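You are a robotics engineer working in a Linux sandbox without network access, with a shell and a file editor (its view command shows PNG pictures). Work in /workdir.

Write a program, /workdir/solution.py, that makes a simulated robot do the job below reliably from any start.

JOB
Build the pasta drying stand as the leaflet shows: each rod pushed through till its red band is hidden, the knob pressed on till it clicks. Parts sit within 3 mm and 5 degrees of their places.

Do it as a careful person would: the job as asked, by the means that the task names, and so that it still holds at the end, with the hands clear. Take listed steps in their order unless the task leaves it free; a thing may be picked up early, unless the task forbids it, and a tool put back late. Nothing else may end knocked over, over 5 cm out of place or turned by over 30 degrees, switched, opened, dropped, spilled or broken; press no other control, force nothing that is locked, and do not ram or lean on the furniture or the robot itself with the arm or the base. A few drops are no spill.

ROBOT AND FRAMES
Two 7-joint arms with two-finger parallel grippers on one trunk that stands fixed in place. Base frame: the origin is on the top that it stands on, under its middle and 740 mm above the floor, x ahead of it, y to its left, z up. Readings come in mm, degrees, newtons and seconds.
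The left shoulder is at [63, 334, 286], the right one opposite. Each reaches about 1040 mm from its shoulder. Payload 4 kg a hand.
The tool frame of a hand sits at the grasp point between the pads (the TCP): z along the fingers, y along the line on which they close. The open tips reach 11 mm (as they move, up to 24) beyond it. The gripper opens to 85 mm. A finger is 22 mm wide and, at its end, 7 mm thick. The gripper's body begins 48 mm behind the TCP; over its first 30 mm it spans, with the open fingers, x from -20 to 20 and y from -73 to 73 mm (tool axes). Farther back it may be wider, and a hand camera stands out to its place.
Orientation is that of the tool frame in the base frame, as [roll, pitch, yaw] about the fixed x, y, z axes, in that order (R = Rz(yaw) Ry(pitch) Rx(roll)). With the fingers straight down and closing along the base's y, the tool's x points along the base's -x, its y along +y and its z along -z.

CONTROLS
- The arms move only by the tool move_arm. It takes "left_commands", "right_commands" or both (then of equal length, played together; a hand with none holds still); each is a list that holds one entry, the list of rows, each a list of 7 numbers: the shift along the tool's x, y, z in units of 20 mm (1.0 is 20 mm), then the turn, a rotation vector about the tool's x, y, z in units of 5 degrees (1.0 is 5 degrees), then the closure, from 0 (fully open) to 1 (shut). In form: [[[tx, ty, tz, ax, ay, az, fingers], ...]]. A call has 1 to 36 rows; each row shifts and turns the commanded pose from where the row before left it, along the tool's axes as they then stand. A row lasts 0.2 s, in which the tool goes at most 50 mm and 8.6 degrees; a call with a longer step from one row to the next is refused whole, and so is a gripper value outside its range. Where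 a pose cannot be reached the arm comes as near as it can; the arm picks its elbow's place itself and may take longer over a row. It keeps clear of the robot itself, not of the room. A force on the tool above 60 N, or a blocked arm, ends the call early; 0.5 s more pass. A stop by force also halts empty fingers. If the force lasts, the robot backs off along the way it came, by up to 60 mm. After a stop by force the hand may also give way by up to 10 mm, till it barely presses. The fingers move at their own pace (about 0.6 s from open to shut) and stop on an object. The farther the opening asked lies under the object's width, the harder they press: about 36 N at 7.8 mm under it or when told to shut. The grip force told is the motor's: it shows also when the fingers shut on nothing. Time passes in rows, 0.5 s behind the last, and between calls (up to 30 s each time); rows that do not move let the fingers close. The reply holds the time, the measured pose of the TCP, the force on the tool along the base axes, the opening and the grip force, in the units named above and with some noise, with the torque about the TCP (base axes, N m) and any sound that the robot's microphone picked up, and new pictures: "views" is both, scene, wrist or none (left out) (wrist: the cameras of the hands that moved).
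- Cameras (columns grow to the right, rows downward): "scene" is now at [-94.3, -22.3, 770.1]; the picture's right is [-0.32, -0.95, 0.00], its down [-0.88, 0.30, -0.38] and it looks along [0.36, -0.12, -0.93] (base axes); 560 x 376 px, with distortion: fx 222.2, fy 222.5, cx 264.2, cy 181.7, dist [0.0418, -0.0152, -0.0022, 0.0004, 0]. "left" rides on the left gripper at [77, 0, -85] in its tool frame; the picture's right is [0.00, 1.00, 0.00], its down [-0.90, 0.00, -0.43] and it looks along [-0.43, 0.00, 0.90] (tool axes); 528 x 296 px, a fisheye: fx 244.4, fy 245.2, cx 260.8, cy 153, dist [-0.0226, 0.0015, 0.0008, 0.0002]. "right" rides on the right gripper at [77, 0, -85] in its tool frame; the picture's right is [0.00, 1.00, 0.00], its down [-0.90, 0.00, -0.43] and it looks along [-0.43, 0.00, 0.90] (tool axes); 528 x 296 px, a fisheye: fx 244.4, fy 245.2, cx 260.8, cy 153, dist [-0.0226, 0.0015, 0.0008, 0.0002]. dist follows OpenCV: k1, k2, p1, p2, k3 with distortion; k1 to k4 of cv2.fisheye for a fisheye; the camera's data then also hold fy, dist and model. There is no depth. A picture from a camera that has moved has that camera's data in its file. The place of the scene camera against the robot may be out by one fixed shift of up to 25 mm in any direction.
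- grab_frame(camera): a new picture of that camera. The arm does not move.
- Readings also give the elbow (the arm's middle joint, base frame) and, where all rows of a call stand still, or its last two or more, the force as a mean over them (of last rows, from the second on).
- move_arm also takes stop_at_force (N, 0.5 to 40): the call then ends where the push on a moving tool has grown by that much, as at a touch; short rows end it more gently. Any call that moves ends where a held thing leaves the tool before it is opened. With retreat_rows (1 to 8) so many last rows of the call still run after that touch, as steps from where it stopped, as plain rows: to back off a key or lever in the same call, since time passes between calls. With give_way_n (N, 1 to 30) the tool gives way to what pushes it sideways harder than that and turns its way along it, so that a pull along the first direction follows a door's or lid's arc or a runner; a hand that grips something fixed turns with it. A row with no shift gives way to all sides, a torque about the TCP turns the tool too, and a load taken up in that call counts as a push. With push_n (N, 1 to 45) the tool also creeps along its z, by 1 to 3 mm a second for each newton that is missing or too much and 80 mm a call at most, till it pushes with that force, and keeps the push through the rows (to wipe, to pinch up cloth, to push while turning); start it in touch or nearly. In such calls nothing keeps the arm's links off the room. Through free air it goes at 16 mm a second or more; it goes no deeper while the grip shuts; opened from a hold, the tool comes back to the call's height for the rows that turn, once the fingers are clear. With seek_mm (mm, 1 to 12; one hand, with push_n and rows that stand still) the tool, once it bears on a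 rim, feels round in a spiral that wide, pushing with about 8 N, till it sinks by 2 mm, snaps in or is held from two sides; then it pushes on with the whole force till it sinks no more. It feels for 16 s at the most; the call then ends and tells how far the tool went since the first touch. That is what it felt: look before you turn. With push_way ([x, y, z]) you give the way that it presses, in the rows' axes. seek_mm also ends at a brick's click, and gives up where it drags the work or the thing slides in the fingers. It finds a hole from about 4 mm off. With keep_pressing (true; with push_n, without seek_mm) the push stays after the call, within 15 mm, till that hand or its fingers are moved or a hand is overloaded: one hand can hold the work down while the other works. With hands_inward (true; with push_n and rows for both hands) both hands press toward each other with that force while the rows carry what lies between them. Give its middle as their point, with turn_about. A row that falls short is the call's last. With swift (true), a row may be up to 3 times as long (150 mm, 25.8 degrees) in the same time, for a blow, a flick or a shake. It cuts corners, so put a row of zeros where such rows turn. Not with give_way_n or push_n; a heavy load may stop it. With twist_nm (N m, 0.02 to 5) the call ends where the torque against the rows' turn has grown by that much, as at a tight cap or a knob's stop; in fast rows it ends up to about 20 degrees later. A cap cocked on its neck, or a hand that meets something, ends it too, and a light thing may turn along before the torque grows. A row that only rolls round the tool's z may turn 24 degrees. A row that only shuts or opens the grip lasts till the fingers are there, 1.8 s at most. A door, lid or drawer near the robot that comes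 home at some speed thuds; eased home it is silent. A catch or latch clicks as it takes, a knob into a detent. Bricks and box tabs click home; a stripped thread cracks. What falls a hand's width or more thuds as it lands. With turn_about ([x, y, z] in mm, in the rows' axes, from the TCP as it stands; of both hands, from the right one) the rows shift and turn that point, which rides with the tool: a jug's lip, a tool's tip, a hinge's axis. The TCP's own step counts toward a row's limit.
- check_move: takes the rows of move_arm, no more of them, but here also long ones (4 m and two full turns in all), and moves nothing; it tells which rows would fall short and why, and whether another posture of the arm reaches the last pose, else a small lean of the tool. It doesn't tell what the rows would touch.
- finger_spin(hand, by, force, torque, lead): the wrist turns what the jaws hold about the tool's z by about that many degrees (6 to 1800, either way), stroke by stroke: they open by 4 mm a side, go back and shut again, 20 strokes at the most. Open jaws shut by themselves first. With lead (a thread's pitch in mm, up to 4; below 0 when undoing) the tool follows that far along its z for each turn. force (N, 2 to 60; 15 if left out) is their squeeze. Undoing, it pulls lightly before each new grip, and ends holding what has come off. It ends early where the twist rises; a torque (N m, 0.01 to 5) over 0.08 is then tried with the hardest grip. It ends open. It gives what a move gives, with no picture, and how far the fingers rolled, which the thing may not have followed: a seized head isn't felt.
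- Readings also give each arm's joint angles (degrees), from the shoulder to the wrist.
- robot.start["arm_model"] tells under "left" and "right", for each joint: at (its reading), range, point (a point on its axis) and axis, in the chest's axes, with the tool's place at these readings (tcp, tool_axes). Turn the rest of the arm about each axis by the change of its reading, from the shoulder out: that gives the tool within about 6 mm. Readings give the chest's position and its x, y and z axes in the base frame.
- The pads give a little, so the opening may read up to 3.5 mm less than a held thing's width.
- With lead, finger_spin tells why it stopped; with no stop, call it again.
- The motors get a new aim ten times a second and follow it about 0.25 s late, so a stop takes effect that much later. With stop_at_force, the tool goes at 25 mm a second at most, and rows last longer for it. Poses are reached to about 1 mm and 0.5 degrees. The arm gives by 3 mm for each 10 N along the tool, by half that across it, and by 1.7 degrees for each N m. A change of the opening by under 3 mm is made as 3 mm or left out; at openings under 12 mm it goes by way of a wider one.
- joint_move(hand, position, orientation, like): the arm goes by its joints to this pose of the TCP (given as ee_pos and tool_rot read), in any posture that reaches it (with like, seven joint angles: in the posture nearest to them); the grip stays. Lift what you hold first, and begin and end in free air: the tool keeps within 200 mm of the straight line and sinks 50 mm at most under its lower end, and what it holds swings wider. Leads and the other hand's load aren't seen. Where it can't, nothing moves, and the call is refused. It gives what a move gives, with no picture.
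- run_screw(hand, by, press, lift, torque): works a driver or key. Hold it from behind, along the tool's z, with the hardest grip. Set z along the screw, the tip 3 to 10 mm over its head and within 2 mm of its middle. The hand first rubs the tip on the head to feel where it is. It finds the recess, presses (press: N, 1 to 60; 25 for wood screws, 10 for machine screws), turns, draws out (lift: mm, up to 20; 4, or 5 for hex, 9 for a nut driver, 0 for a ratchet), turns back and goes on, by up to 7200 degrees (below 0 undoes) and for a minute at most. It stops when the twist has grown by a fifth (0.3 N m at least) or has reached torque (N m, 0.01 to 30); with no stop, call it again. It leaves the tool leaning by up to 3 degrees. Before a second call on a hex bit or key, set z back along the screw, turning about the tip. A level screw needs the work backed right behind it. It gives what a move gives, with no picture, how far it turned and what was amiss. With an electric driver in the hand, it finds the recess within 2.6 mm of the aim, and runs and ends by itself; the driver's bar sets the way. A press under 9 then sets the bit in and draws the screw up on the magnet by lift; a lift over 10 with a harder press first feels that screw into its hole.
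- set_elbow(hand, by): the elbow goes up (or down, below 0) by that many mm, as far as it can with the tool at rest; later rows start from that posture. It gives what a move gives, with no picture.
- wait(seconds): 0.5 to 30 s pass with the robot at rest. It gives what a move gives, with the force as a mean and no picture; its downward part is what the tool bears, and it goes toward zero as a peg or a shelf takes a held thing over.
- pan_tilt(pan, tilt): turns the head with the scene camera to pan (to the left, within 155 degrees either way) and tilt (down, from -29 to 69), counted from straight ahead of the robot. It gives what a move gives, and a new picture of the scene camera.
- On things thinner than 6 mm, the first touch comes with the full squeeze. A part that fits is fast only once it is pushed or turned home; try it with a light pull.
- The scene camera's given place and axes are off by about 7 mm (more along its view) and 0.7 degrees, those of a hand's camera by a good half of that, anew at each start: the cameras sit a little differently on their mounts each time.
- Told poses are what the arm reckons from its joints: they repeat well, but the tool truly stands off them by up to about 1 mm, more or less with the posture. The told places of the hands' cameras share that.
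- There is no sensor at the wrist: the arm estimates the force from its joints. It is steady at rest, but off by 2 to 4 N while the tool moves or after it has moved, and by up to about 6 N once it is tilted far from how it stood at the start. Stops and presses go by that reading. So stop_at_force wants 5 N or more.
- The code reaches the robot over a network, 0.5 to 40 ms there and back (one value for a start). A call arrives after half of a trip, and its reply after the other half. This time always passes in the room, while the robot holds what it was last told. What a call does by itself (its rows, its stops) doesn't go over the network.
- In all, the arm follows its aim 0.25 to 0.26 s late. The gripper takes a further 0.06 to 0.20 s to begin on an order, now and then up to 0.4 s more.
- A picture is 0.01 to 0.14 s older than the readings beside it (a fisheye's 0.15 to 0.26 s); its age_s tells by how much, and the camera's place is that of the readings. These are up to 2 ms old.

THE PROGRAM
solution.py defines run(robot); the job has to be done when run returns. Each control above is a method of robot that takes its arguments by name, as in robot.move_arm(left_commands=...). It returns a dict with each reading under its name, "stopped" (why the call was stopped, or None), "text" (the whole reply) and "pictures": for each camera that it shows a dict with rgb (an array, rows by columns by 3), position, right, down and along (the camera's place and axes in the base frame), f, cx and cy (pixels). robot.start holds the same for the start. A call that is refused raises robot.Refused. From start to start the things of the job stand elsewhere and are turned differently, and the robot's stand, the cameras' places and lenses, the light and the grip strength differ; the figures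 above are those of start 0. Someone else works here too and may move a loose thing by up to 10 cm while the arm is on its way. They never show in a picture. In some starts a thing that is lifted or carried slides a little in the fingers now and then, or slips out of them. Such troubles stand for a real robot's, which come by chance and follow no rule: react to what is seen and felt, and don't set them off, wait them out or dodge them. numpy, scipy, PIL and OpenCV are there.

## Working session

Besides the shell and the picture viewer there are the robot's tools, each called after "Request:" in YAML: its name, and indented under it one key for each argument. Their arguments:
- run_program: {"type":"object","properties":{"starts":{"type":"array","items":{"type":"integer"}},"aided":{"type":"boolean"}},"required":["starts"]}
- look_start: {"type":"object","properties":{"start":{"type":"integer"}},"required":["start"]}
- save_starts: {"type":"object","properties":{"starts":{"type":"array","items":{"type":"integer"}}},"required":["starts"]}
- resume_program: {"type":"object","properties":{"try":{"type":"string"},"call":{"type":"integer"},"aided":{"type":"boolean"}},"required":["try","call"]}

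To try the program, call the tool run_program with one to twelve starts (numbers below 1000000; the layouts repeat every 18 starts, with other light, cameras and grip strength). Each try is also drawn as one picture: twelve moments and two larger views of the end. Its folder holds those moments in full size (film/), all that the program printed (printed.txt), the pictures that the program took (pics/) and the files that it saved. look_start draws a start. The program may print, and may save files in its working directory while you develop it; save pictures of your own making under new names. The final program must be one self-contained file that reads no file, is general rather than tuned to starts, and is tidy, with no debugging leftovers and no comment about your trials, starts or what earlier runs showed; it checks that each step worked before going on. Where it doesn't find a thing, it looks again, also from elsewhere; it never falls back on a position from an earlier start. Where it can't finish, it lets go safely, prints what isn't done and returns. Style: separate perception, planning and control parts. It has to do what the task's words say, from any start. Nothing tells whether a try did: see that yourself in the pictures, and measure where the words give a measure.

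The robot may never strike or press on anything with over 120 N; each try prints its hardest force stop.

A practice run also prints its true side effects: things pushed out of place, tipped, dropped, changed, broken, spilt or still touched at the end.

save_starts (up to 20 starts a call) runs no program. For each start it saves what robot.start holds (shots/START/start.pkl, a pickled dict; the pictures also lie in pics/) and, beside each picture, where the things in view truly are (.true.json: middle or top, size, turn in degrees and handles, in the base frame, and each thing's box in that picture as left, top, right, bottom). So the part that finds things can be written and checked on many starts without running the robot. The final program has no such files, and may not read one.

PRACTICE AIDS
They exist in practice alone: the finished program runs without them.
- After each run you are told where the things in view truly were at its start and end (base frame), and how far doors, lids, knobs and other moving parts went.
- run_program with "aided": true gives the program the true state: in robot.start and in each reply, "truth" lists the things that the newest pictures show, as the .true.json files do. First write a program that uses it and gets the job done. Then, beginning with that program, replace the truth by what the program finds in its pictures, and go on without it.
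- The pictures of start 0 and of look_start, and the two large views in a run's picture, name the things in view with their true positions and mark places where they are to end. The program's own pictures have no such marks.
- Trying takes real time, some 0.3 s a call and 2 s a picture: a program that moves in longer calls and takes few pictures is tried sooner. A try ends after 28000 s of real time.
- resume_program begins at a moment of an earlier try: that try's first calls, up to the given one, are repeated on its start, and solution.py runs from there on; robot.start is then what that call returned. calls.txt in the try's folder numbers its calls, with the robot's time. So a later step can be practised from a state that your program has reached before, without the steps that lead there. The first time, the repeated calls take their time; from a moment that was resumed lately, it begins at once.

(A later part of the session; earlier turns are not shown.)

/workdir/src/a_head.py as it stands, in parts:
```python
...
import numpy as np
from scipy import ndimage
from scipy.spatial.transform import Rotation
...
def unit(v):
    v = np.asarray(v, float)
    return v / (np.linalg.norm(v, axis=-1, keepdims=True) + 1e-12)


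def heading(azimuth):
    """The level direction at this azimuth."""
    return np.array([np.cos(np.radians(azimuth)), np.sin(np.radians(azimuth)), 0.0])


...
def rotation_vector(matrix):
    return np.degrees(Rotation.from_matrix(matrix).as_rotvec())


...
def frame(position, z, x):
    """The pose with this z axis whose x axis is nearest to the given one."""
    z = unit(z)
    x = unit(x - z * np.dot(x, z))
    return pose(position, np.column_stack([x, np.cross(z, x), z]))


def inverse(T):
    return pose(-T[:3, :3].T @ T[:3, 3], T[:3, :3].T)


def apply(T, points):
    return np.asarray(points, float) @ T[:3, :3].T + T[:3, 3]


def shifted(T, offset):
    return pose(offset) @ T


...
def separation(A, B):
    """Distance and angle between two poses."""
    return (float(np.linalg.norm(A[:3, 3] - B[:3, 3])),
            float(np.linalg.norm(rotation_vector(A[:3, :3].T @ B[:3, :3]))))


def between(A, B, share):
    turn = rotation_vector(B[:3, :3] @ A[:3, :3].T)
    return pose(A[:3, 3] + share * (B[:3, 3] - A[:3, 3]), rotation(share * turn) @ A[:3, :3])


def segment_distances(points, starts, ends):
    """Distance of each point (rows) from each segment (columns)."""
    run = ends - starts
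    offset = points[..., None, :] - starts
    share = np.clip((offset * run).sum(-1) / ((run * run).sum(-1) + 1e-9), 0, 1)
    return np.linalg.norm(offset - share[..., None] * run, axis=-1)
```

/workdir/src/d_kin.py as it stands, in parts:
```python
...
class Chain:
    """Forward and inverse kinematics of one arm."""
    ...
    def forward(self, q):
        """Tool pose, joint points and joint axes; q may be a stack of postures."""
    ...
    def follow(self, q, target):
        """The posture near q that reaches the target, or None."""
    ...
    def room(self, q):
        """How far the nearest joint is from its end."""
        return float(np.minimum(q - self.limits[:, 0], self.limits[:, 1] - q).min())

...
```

```bash
cd /workdir; cat > src/e_space.py <<'EOF'

# =============================================================================
# Planning: clearances and paths
# =============================================================================

CAMERA = frame([77, 0, -85], [-0.43, 0, 0.903], Y)     # in the tool frame
OPEN = 85.0
MAST = [(-10, 0, 0, -10, 0, 40, 60), (-70, 0, 105, 45, 0, 105, 36),
        (-10, 0, 60, -160, 0, 700, 30), (-160, 0, 750, -120, 0, 760, 95)]
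TALL = 285.0            # height assumed for anything upright that isn't a part


def finger_reach(opening):
    """How far the finger tips stand beyond the TCP."""
    return float(np.interp(opening, [0, 25, 38, 51, 70, 85], [24.3, 23.8, 22.6, 20.8, 16.4, 11]))


def hand_spheres(opening):
    """Rows of x, y, z, radius in the tool frame that cover a hand."""
    half, tip = opening / 2, finger_reach(opening)
    finger = [(x, half + 3.5, tip - back, 4) for x in (-7, 0, 7) for back in (4, 12)]
    finger += [(x, half + 8, tip - 26, 8) for x in (-4, 4)]
    finger += [(0, half + 12, tip - 44, 13), (0, 30 + 0.55 * half, -56, 19)]
    spheres = finger + [(x, -y, z, r) for x, y, z, r in finger]
    spheres += [(0, 0, -70, 24), (0, 22, -88, 30), (0, -22, -88, 30), (0, 0, -115, 42)]
    spheres += [(0, 0, z, 47) for z in (-160, -205, -255, -305)]
    spheres += [(84, y, -100, 22) for y in (-10, 10)] + [(55, 0, -120, 24)]
    return np.array(spheres, float)


def spheres_along(capsules, spacing=1.0):
    """Rows of x, y, z, radius that fill these capsules."""
    rows = []
    for capsule in np.asarray(capsules, float).reshape(-1, 7):
        start, end, radius = capsule[:3], capsule[3:6], capsule[6]
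        count = 1 + int(np.ceil(np.linalg.norm(end - start) / (spacing * radius + 8)))
        rows += [(*point, radius) for point in np.linspace(start, end, count)]
    return np.array(rows).reshape(-1, 4)


def limb_spheres(chain, postures):
    """Tool poses, and spheres that cover upper arm and forearm, for a stack of postures."""
    tools, points, _ = chain.forward(postures)
    shoulder, elbow, wrist = points[:, 1, None], points[:, 3, None], points[:, 5, None]
    share = np.linspace(0.2, 1, 6)[None, :, None]
    centres = np.concatenate([shoulder + share * (elbow - shoulder),
                              elbow + share * (wrist - elbow)], axis=1)
    return tools, centres, np.repeat([56.0, 48.0], 6)


class Space:
    """What one arm has to keep clear of."""

    def __init__(self, chain, capsules, tall_distance, opening, load=()):
        self.chain = chain
        self.capsules = np.array([*MAST, *capsules], float)
        self.column = np.array([[*chain.shoulder[:2], 0, *chain.shoulder, 56]])
        self.tall_distance = tall_distance
        self.carried = np.vstack([hand_spheres(opening), spheres_along(load)])

    def gaps(self, centres, radii, capsules):
        apart = segment_distances(centres, capsules[:, :3], capsules[:, 3:6]) - capsules[:, 6]
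        return apart.min(-1) - radii

    def room_gaps(self, centres, radii):
        beside = self.tall_distance(centres) - radii
        above = centres[..., 2] - radii - TALL
        return np.minimum(self.gaps(centres, radii, self.capsules), np.maximum(beside, above))

    def hand_gap(self, tools, table=True):
        """Clearance of the hand and its load at each tool pose."""
        tools = np.reshape(tools, (-1, 4, 4))
        radii = self.carried[:, 3]
        centres = self.carried[:, :3] @ tools[:, :3, :3].transpose(0, 2, 1) + tools[:, None, :3, 3]
        gaps = np.minimum(self.room_gaps(centres, radii), self.gaps(centres, radii, self.column))
        height = centres[..., 2] - radii
        return np.minimum(gaps, height if table else np.where(radii > 10, height, np.inf)).min(1)

    def limb_gap(self, postures):
        _, centres, radii = limb_spheres(self.chain, np.reshape(postures, (-1, 7)))
        return np.minimum(self.room_gaps(centres, radii), centres[..., 2] - radii).min(1)

    def gap(self, postures):
        postures = np.reshape(postures, (-1, 7))
        return np.minimum(self.hand_gap(self.chain.forward(postures)[0]), self.limb_gap(postures))

    def track(self, q, targets):
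        """The postures along straight moves through the targets, or None."""
        postures, here = [], self.chain.forward(q)[0]
        for target in targets:
            far, turn = separation(here, target)
            steps = 1 + int(max(far / 40, turn / 10))
            for step in range(1, steps + 1):
                q = self.chain.follow(q, between(here, target, step / steps))
                if q is None or self.chain.room(q) < 1.5:
                    return None
                postures.append(q)
            here = target
        return np.array(postures)

    def posture_for(self, targets, margin=10.0):
        """A posture at the first target from which the arm can go through the others."""
        for q in itertools.islice(self.chain.postures(targets[0]), 5):
            postures = self.track(q, targets)
            if postures is not None and self.limb_gap(postures).min() > margin:
                return q
        return None

    def path(self, start, goal):
        """Postures that lead from start to goal on straight lines of the joints, or None."""
        ends = np.array([start, goal])
        end_gaps = self.gap(ends)
        end_tools = self.chain.forward(ends)[0]

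        def free(a, b, margin):
            line = np.linspace(a, b, 2 + int(np.abs(a - b).max() / 2.5))
            tools = self.chain.forward(line)[0]
            needed = np.full(len(line), margin)
            for tool, gap in zip(end_tools, end_gaps):
                away = np.linalg.norm(tools[:, :3, 3] - tool[:3, 3], axis=1)
                needed = np.minimum(needed, gap - 4 + 0.15 * away)
            return bool(np.all(self.gap(line) > needed))

        if free(start, goal, 30.0):
            return [start, goal]
        nodes = [start, goal, *self.stations(start, goal)]
        for margin in (30.0, 12.0):
            route = shortest_route(np.array(nodes), lambda a, b: free(a, b, margin))
            if route:
                return route
        return None

    def stations(self, start, goal):
        """Postures in free air that a path may lead through."""
        stations = []
        for q in (start, goal):
            tool = self.chain.forward(q)[0]
            outward = unit((tool[:3, 3] - self.chain.shoulder) * [1, 1, 0])
            for offset in (90 * Z, 200 * Z, 330 * Z, -110 * tool[:3, 2], 120 * outward + 60 * Z,
                           120 * outward + 220 * Z, 110 * (Z - tool[:3, 2])):
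                stations.append(self.chain.follow(q, shifted(tool, offset)))
        inward = -np.sign(self.chain.shoulder[1])
        for azimuth, reach, height in itertools.product((-35, 0, 35), (330, 520), (200, 430)):
            ahead = heading(inward * azimuth)
            place = self.chain.shoulder * [1, 1, 0] + reach * ahead + height * Z
            q = next(self.chain.postures(frame(place, -Z, ahead)), None)
            if q is not None:
                stations += [np.r_[q[:6], roll] for roll in np.linspace(start[6], goal[6], 3)]
        return [q for q in stations
                if q is not None and self.chain.room(q) > 2 and self.gap(q)[0] > 12]


def joint_distance(a, b):
    return np.linalg.norm((a - b) * [1, 1, 0.7, 1, 0.5, 0.7, 0.5], axis=-1)


def shortest_route(nodes, free):
    """The shortest chain of free edges from node 0 to node 1; edges are checked as needed."""
    lengths = joint_distance(nodes[:, None], nodes[None]) + 8
    checked = set()
    for _ in range(400):
        distances, previous = csgraph.dijkstra(lengths, indices=0, return_predecessors=True)
        if not np.isfinite(distances[1]):
            return None
        route = [1]
        while route[0] != 0:
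            route.insert(0, previous[route[0]])
        for a, b in itertools.pairwise(route):
            if (a, b) not in checked:
                checked.add((a, b))
                if not free(nodes[a], nodes[b]):
                    lengths[a, b] = lengths[b, a] = np.inf
                    break
        else:
            return [nodes[i] for i in route]
    return None


def camera_pose(eye, target, side):
    """The tool pose whose camera looks from eye at target; side points to the picture's top."""
    along = unit(np.subtract(target, eye))
    return frame(eye, along, np.cross(along, side)) @ inverse(CAMERA)

EOF
cat > src/g_hand.py <<'EOF'

# =============================================================================
# Control: one arm
# =============================================================================

class Trouble(Exception):
    """A step did not work as planned."""


class Hand:
    """One arm with its gripper and camera."""

    def __init__(self, rig, side):
        self.rig, self.side = rig, side
        self.chain = Chain(rig.reading, side)
        self.aim = self.pose                # the pose that the arm was last told
        self.closure = 0.0
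        self.mount = np.eye(4)              # where the camera truly sits, from its told place
        self.part = None                    # the part that it holds
        self.hold = None                    # that part's pose in the tool frame

    def read(self, name):
        return np.array(self.rig.reading[f"{self.side}_{name}"], float)

    @property
    def pose(self):
        axes = Rotation.from_euler("xyz", self.read("tool_rot"), degrees=True).as_matrix()
        return pose(self.read("ee_pos"), axes)

    @property
    def joints(self):
        return self.read("joint angles")

    @property
    def opening(self):
        return float(self.read("gripper_width"))

    @property
    def force(self):
        return self.read("ft_force")

    def picture(self):
        return View(self.rig.robot.grab_frame(camera=self.side)["pictures"][self.side], self.mount)

    def play(self, poses, rest=0, **options):
        """Goes through the poses, one a row.  Returns why it stopped early, or None."""
        poses = [*poses, *[poses[-1] if len(poses) else self.aim] * rest]
        start = self.aim
        for first in range(0, len(poses), 36):
            batch = [self.aim, *poses[first:first + 36]]
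            steps = [inverse(a) @ b for a, b in itertools.pairwise(batch)]
            rows = [[*(step[:3, 3] / 20).tolist(), *(rotation_vector(step[:3, :3]) / 5).tolist(),
                     self.closure] for step in steps]
            reply = self.rig.call("move_arm", **{f"{self.side}_commands": [rows]}, **options)
            self.aim = batch[-1]
            far, turn = separation(self.aim, self.pose)
            if reply["stopped"] or far > 12 or turn > 5 or "push_n" in options:
                self.aim = self.pose
                return reply["stopped"] or ("fell short" if "push_n" not in options else None)
        if separation(start, self.aim)[0] > 30 and np.linalg.norm(self.force) < 5:
            self.aim = between(self.aim, self.pose, 0.25)
        return None

    def slide(self, *targets, speed=150.0, rest=0, **options):
        """Straight moves of the tool; speed is in mm a second."""
        poses, here = [], self.aim
        for target in targets:
            far, turn = separation(here, target)
            count = 1 + int(max(far / (0.2 * speed), turn / min(8.0, 0.08 * speed)))
            poses += [between(here, target, (i + 1) / count) for i in range(count)]
            here = target
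        return self.play(poses, rest, **options)

    def set_opening(self, opening, rest=3):
        self.closure = float(np.clip(1 - opening / OPEN, 0, 1))
        self.play([], rest)

    def take_posture(self, target, q):
        angles = Rotation.from_matrix(target[:3, :3]).as_euler("xyz", degrees=True)
        try:
            reply = self.rig.call("joint_move", hand=self.side, position=target[:3, 3].tolist(),
                                  orientation=angles.tolist(), like=q.tolist())
        except self.rig.robot.Refused:
            return False
        self.aim = self.pose if reply["stopped"] else target
        return not reply["stopped"]

    def travel(self, space, target, q, rest=0):
        """Goes through free air to the target, and arrives in about the posture q."""
        route = space.path(self.joints, q)
        if route is None:
            raise Trouble(f"the {self.side} arm has no free path")
        poses = []
        here = self.joints
        for station in route[1:]:
            last = station is route[-1]
            begin = poses[-1] if poses else self.aim
            end = target if last else self.chain.forward(station)[0]
            leg = self.rows_along(here, station, begin, end)
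            postures = space.track(here, leg)
            if postures is not None and space.limb_gap(postures).min() > 8:
                poses, here = poses + leg, postures[-1]
                continue
            if self.play(poses) or not self.take_posture(end, station):
                raise Trouble(f"the {self.side} arm was stopped on its way")
            poses, here = [], self.joints
        drifted = np.abs(here - q).max() > 22
        if self.play(poses, 0 if drifted else rest):
            raise Trouble(f"the {self.side} arm was stopped on its way")
        if np.abs(self.joints - q).max() > 22:
            self.take_posture(target, q)
            self.play([], rest)
        elif drifted:
            self.play([], rest)

    def rows_along(self, q0, q1, begin, end):
        """Tool poses, a row apart, along a straight line of the joints; eased at both ends."""
        share = np.linspace(0, 1, 41)
        tools = self.chain.forward(q0 + share[:, None] * (q1 - q0))[0]
        costs = [max(far / 44, turn / 7.6) for far, turn in map(separation, tools, tools[1:])]
        progress = np.r_[0, np.cumsum(costs)]
        count = int(np.ceil(progress[-1])) + 1
        sizes = np.ones(count)
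        sizes[[0, -1]] = 0.5
        marks = np.interp(np.cumsum(sizes) / sizes.sum() * progress[-1], progress, share)
        marks[-1] = 1.0
        first, last = inverse(tools[0]) @ begin, inverse(tools[-1]) @ end
        tools = self.chain.forward(q0 + marks[:, None] * (q1 - q0))[0]
        return [tool @ between(first, last, mark) for tool, mark in zip(tools, marks)]


class Rig:
    """The robot: its two hands, its latest readings and what it has heard."""

    def __init__(self, robot):
        self.robot, self.reading = robot, robot.start
        self.clicks = 0
        self.left, self.right = Hand(self, "left"), Hand(self, "right")

    def call(self, control, **arguments):
        self.reading = getattr(self.robot, control)(**arguments)
        self.clicks += "click" in self.reading["text"].lower()
        return self.reading

    def other(self, hand):
        return self.right if hand is self.left else self.left

EOF
cat > src/b_view.py <<'EOF'

# =============================================================================
# Perception: pictures
# =============================================================================

class View:
    """A picture from a hand's fisheye camera."""

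    def __init__(self, picture, mount):
        self.rgb = np.asarray(picture["rgb"], np.float32)
        told = frame(picture["position"], picture["along"], np.array(picture["right"]))
        self.told, self.pose = told, told @ mount
        self.focal = np.array([picture["f"], picture["fy"]])
        self.centre = np.array([picture["cx"], picture["cy"]])
        self.lens = np.r_[1.0, picture["dist"][:4]]

    @property
    def eye(self):
        return self.pose[:3, 3]

    def seen_from(self, T):
        """The same picture with the camera's place given in the frame T."""
        view = copy.copy(self)
        view.pose = inverse(T) @ self.pose
        return view

    def project(self, points):
        local = (points - self.eye) @ self.pose[:3, :3]
        off_axis = np.hypot(local[..., 0], local[..., 1]) + 1e-9
        angle = np.arctan2(off_axis, local[..., 2])
        bent = angle * np.polynomial.polynomial.polyval(np.minimum(angle, 1.6) ** 2, self.lens)
        return local[..., :2] * (bent / off_axis)[..., None] * self.focal + self.centre

    def shows(self, pixels, border=4):
        size = np.array(self.rgb.shape[1::-1])
        within = np.all((pixels > border) & (pixels < size - 1 - border), axis=-1)
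        return within & (np.linalg.norm((pixels - self.centre) / self.focal, axis=-1) < 1.02)

    def sample(self, pixels, image=None):
        """Values of the picture, or of an image of its size, at a 2-D array of pixels."""
        pixels = pixels.astype(np.float32)
        return cv2.remap(self.rgb if image is None else image, pixels, None, cv2.INTER_LINEAR,
                         borderMode=cv2.BORDER_REPLICATE)

EOF
sed -i 's/^from scipy import ndimage/from scipy import ndimage\nfrom scipy.sparse import csgraph/' src/a_head.py
cat > dev.py <<'EOF'
import glob
exec(compile(''.join(open(f).read() for f in sorted(glob.glob('/workdir/src/*.py'))),'/workdir/tmp/all.py','exec'))
open('/workdir/tmp/all.py','w').write(''.join(open(f).read() for f in sorted(glob.glob('/workdir/src/*.py'))))
import pickle,time
np.set_printoptions(precision=2,suppress=True,linewidth=170)
EOF
cat > solution.py <<'EOF'
exec(open('/workdir/dev.py').read())
def run(robot):
    rig=Rig(robot); log=[]
    def space(h):
        o=rig.other(h); T,c,r=limb_spheres(o.chain,o.joints[None]); hs=hand_spheres(85)
        caps=[(*p,*p,x) for p,x in zip(c[0],r)]+[(*p,*p,x) for p,x in zip(apply(o.pose,hs[:,:3]),hs[:,3])]
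        return Space(h.chain,caps,lambda c:np.maximum(c[...,0]-80,0),85)
    L,R=rig.left,rig.right
    for h,eye,tg,yaw in [(L,(270,130,450),(220,130,0),-172),(L,(300,260,400),(260,270,0),-90),(L,(400,230,400),(270,230,0),0),
                         (R,(270,-570,450),(230,-570,0),-178),(R,(330,-300,400),(260,-250,0),-90),(R,(400,-450,400),(260,-450,0),0)]:
        T=camera_pose(eye,tg,heading(yaw)); s=space(h); q=s.posture_for([T]); t=rig.reading['time']
        h.travel(s,T,q,rest=2); g=robot.grab_frame(camera=h.side); log.append((h.side,g['pictures'][h.side],rig.reading[h.side+'_joint angles']))
        print(h.side,q.round(0),h.joints.round(0),round(rig.reading['time']-t,1),np.round(separation(T,h.pose),1))
    pickle.dump(log,open('log.pkl','wb'))
EOF
```

```text
(no output)
```

Request:
run_program:
  starts: [10]

```text
start 10: the program ran to its end; ended at 29 s after 18 calls; force stops 0; side effects: none; picture: runs/008_start10/film.png
truly, at the start (base frame, mm): lower foot bar middle [359.0, -249.0, 15.0], turned 102.0 degrees; upper foot bar middle [181.0, 78.0, 15.0], turned 180.0 degrees; drilled post middle [219.0, 162.0, 27.0], turned 90.0 degrees; drying rod middle [225.0, -657.0, 18.0], turned 180.0 degrees; drying rod middle [126.0, -745.0, 6.0], turned -19.0 degrees; drying rod middle [225.0, -598.0, 18.0], turned 180.0 degrees; drying rod middle [225.0, -569.0, 18.0], turned 180.0 degrees; drying rod middle [225.0, -541.0, 18.0], turned 180.0 degrees; drying rod middle [225.0, -512.0, 18.0], turned 180.0 degrees; drying rod middle [64.0, -168.0, 6.0], turned -34.0 degrees; drying rod middle [247.0, -239.0, 6.0], turned -88.0 degrees; drying rod middle [225.0, -425.0, 18.0], turned 180.0 degrees; acorn knob middle [317.0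, -68.0, 17.0], turned -120.0 degrees
truly, at the end (base frame, mm): lower foot bar middle [359.0, -249.0, 15.0], turned 102.0 degrees; upper foot bar middle [181.0, 78.0, 15.0], turned 180.0 degrees; drilled post middle [219.0, 162.0, 27.0], turned 90.0 degrees; drying rod middle [225.0, -657.0, 18.0], turned 180.0 degrees; drying rod middle [126.0, -745.0, 6.0], turned -19.0 degrees; drying rod middle [225.0, -598.0, 18.0], turned 180.0 degrees; drying rod middle [225.0, -569.0, 18.0], turned 180.0 degrees; drying rod middle [225.0, -541.0, 18.0], turned 180.0 degrees; drying rod middle [225.0, -512.0, 18.0], turned 180.0 degrees; drying rod middle [64.0, -168.0, 6.0], turned -34.0 degrees; drying rod middle [247.0, -239.0, 6.0], turned -88.0 degrees; drying rod middle [225.0, -425.0, 18.0], turned 180.0 degrees; acorn knob middle [317.0, -68.0, 17.0], turned -120.0 degrees
left [ 24.  18.   0.  88. -16. 102. 148.] [ 22.  18.  -3.  88. -15. 102. 148.] 2.5 [0.1 0.1]
left [-20.  -2.   0. 117. -21.  79. 115.] [ -1.  -2.  18. 117. -20.  79. 115.] 3.8 [0.5 0.2]
left [ 23.  -6.   0. 113.   3.  66. -24.] [ 11.  -6. -11. 113.   2.  66. -22.] 4.4 [0.7 0. ]
right [ -31.   21.    0.   83.   16.  102. -147.] [ -30.   21.    2.   83.   16.  102. -146.] 4.2 [0.5 0.2]
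right [  30.    8.    0.  104.   11.   86. -121.] [  27.    8.   -3.  104.   12.   86. -121.] 6.6 [0.5 0.2]
right [-27.  -5.   0. 111.  -3.  68.  28.] [-26.  -5.   0. 111.  -3.  68.  28.] 7.0 [0.3 0.2]
```

```bash
cd /workdir && ls -la . src runs && cat dev.py solution.py && cat src/a_head.py src/b_view.py
```

```text
.:
total 68
drwxr-xr-x  9 agent agent 4096 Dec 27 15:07 .
drwxr-xr-x 22 root  root  4096 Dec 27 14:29 ..
drwxr-xr-x  2 agent agent 4096 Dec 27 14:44 __pycache__
-rw-r--r--  1 agent agent  319 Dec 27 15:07 dev.py
-rw-r--r--  1 agent agent 3582 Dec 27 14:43 lib0.py
-rw-r--r--  1 agent agent 2936 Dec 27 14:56 m1.py
-rw-r--r--  1 agent agent 3329 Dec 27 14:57 m2.py
-rw-r--r--  1 agent agent 5305 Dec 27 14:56 meas.py
-rw-r--r--  1 agent agent  574 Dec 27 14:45 mont.py
drwxr-xr-x  2 agent agent 4096 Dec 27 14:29 pics
drwxr-xr-x  9 agent agent 4096 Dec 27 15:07 runs
drwxr-xr-x 20 agent agent 4096 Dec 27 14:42 shots
-rw-r--r--  1 agent agent 1057 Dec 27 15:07 solution.py
drwxr-xr-x  2 agent agent 4096 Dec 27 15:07 src
drwxr-xr-x  3 agent agent 4096 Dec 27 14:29 start0
drwxr-xr-x  2 agent agent 4096 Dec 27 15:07 tmp

runs:
total 36
drwxr-xr-x 9 agent agent 4096 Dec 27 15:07 .
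drwxr-xr-x 9 agent agent 4096 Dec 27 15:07 ..
drwxr-xr-x 3 agent agent 4096 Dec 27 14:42 002_start1
drwxr-xr-x 4 agent agent 4096 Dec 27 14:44 003_start2
drwxr-xr-x 4 agent agent 4096 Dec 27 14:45 004_start2
drwxr-xr-x 4 agent agent 4096 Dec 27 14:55 005_start2
drwxr-xr-x 4 agent agent 4096 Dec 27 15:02 006_start2
drwxr-xr-x 4 agent agent 4096 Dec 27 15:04 007_start10
drwxr-xr-x 4 agent agent 4096 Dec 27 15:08 008_start10

src:
total 44
drwxr-xr-x 2 agent agent 4096 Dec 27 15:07 .
drwxr-xr-x 9 agent agent 4096 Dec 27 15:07 ..
-rw-r--r-- 1 agent agent 2992 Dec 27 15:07 a_head.py
-rw-r--r-- 1 agent agent 1910 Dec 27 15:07 b_view.py
-rw-r--r-- 1 agent agent 4757 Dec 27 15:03 d_kin.py
-rw-r--r-- 1 agent agent 8426 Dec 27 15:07 e_space.py
-rw-r--r-- 1 agent agent 6369 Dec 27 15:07 g_hand.py
import glob
exec(compile(''.join(open(f).read() for f in sorted(glob.glob('/workdir/src/*.py'))),'/workdir/tmp/all.py','exec'))
open('/workdir/tmp/all.py','w').write(''.join(open(f).read() for f in sorted(glob.glob('/workdir/src/*.py'))))
import pickle,time
np.set_printoptions(precision=2,suppress=True,linewidth=170)
exec(open('/workdir/dev.py').read())
def run(robot):
    rig=Rig(robot); log=[]
    def space(h):
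        o=rig.other(h); T,c,r=limb_spheres(o.chain,o.joints[None]); hs=hand_spheres(85)
        caps=[(*p,*p,x) for p,x in zip(c[0],r)]+[(*p,*p,x) for p,x in zip(apply(o.pose,hs[:,:3]),hs[:,3])]
        return Space(h.chain,caps,lambda c:np.maximum(c[...,0]-80,0),85)
    L,R=rig.left,rig.right
    for h,eye,tg,yaw in [(L,(270,130,450),(220,130,0),-172),(L,(300,260,400),(260,270,0),-90),(L,(400,230,400),(270,230,0),0),
                         (R,(270,-570,450),(230,-570,0),-178),(R,(330,-300,400),(260,-250,0),-90),(R,(400,-450,400),(260,-450,0),0)]:
        T=camera_pose(eye,tg,heading(yaw)); s=space(h); q=s.posture_for([T]); t=rig.reading['time']
        h.travel(s,T,q,rest=2); g=robot.grab_frame(camera=h.side); log.append((h.side,g['pictures'][h.side],rig.reading[h.side+'_joint angles']))
        print(h.side,q.round(0),h.joints.round(0),round(rig.reading['time']-t,1),np.round(separation(T,h.pose),1))
    pickle.dump(log,open('log.pkl','wb'))
"""Builds the pasta drying stand with two arms.

The order is the leaflet's: lower foot bar, upper foot bar, post, the nine rods
from the bottom up, knob.  Lengths are in mm and angles in degrees; a pose is a
4x4 matrix in the base frame.

Parts of this file:
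  geometry    poses, and the shapes of the kit's parts
  perception  finding parts in pictures and fitting their outlines
  planning    kinematics, clearances, paths, grips and places
  control     moving the arms, and the steps of the job with their checks
"""
import copy
import itertools

import cv2
import numpy as np
from scipy import ndimage
from scipy.sparse import csgraph
from scipy.spatial.transform import Rotation

# =============================================================================
# Geometry
# =============================================================================

X, Y, Z = np.eye(3)


def unit(v):
    v = np.asarray(v, float)
    return v / (np.linalg.norm(v, axis=-1, keepdims=True) + 1e-12)


def heading(azimuth):
    """The level direction at this azimuth."""
    return np.array([np.cos(np.radians(azimuth)), np.sin(np.radians(azimuth)), 0.0])


def azimuth_of(v):
    return float(np.degrees(np.arctan2(v[1], v[0])))


def wrap(angle, period=360.0):
    return (angle + period / 2) % period - period / 2


def rotation(vector):
    return Rotation.from_rotvec(np.radians(vector)).as_matrix()


def rotation_vector(matrix):
    return np.degrees(Rotation.from_matrix(matrix).as_rotvec())


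def pose(position=(0, 0, 0), axes=None):
    result = np.eye(4)
    result[:3, 3] = position
    if axes is not None:
        result[:3, :3] = axes
    return result


def frame(position, z, x):
    """The pose with this z axis whose x axis is nearest to the given one."""
    z = unit(z)
    x = unit(x - z * np.dot(x, z))
    return pose(position, np.column_stack([x, np.cross(z, x), z]))


def inverse(T):
    return pose(-T[:3, :3].T @ T[:3, 3], T[:3, :3].T)


def apply(T, points):
    return np.asarray(points, float) @ T[:3, :3].T + T[:3, 3]


def shifted(T, offset):
    return pose(offset) @ T


def turned(T, vector, about):
    """The pose turned by a rotation vector (base axes) about a point."""
    return pose(about, rotation(vector)) @ pose(-np.asarray(about, float)) @ T


def separation(A, B):
    """Distance and angle between two poses."""
    return (float(np.linalg.norm(A[:3, 3] - B[:3, 3])),
            float(np.linalg.norm(rotation_vector(A[:3, :3].T @ B[:3, :3]))))


def between(A, B, share):
    turn = rotation_vector(B[:3, :3] @ A[:3, :3].T)
    return pose(A[:3, 3] + share * (B[:3, 3] - A[:3, 3]), rotation(share * turn) @ A[:3, :3])


def segment_distances(points, starts, ends):
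    """Distance of each point (rows) from each segment (columns)."""
    run = ends - starts
    offset = points[..., None, :] - starts
    share = np.clip((offset * run).sum(-1) / ((run * run).sum(-1) + 1e-9), 0, 1)
    return np.linalg.norm(offset - share[..., None] * run, axis=-1)


# =============================================================================
# Perception: pictures
# =============================================================================

class View:
    """A picture from a hand's fisheye camera."""

    def __init__(self, picture, mount):
        self.rgb = np.asarray(picture["rgb"], np.float32)
        told = frame(picture["position"], picture["along"], np.array(picture["right"]))
        self.told, self.pose = told, told @ mount
        self.focal = np.array([picture["f"], picture["fy"]])
        self.centre = np.array([picture["cx"], picture["cy"]])
        self.lens = np.r_[1.0, picture["dist"][:4]]

    @property
    def eye(self):
        return self.pose[:3, 3]

    def seen_from(self, T):
        """The same picture with the camera's place given in the frame T."""
        view = copy.copy(self)
        view.pose = inverse(T) @ self.pose
        return view

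    def project(self, points):
        local = (points - self.eye) @ self.pose[:3, :3]
        off_axis = np.hypot(local[..., 0], local[..., 1]) + 1e-9
        angle = np.arctan2(off_axis, local[..., 2])
        bent = angle * np.polynomial.polynomial.polyval(np.minimum(angle, 1.6) ** 2, self.lens)
        return local[..., :2] * (bent / off_axis)[..., None] * self.focal + self.centre

    def shows(self, pixels, border=4):
        size = np.array(self.rgb.shape[1::-1])
        within = np.all((pixels > border) & (pixels < size - 1 - border), axis=-1)
        return within & (np.linalg.norm((pixels - self.centre) / self.focal, axis=-1) < 1.02)

    def sample(self, pixels, image=None):
        """Values of the picture, or of an image of its size, at a 2-D array of pixels."""
        pixels = pixels.astype(np.float32)
        return cv2.remap(self.rgb if image is None else image, pixels, None, cv2.INTER_LINEAR,
                         borderMode=cv2.BORDER_REPLICATE)
```

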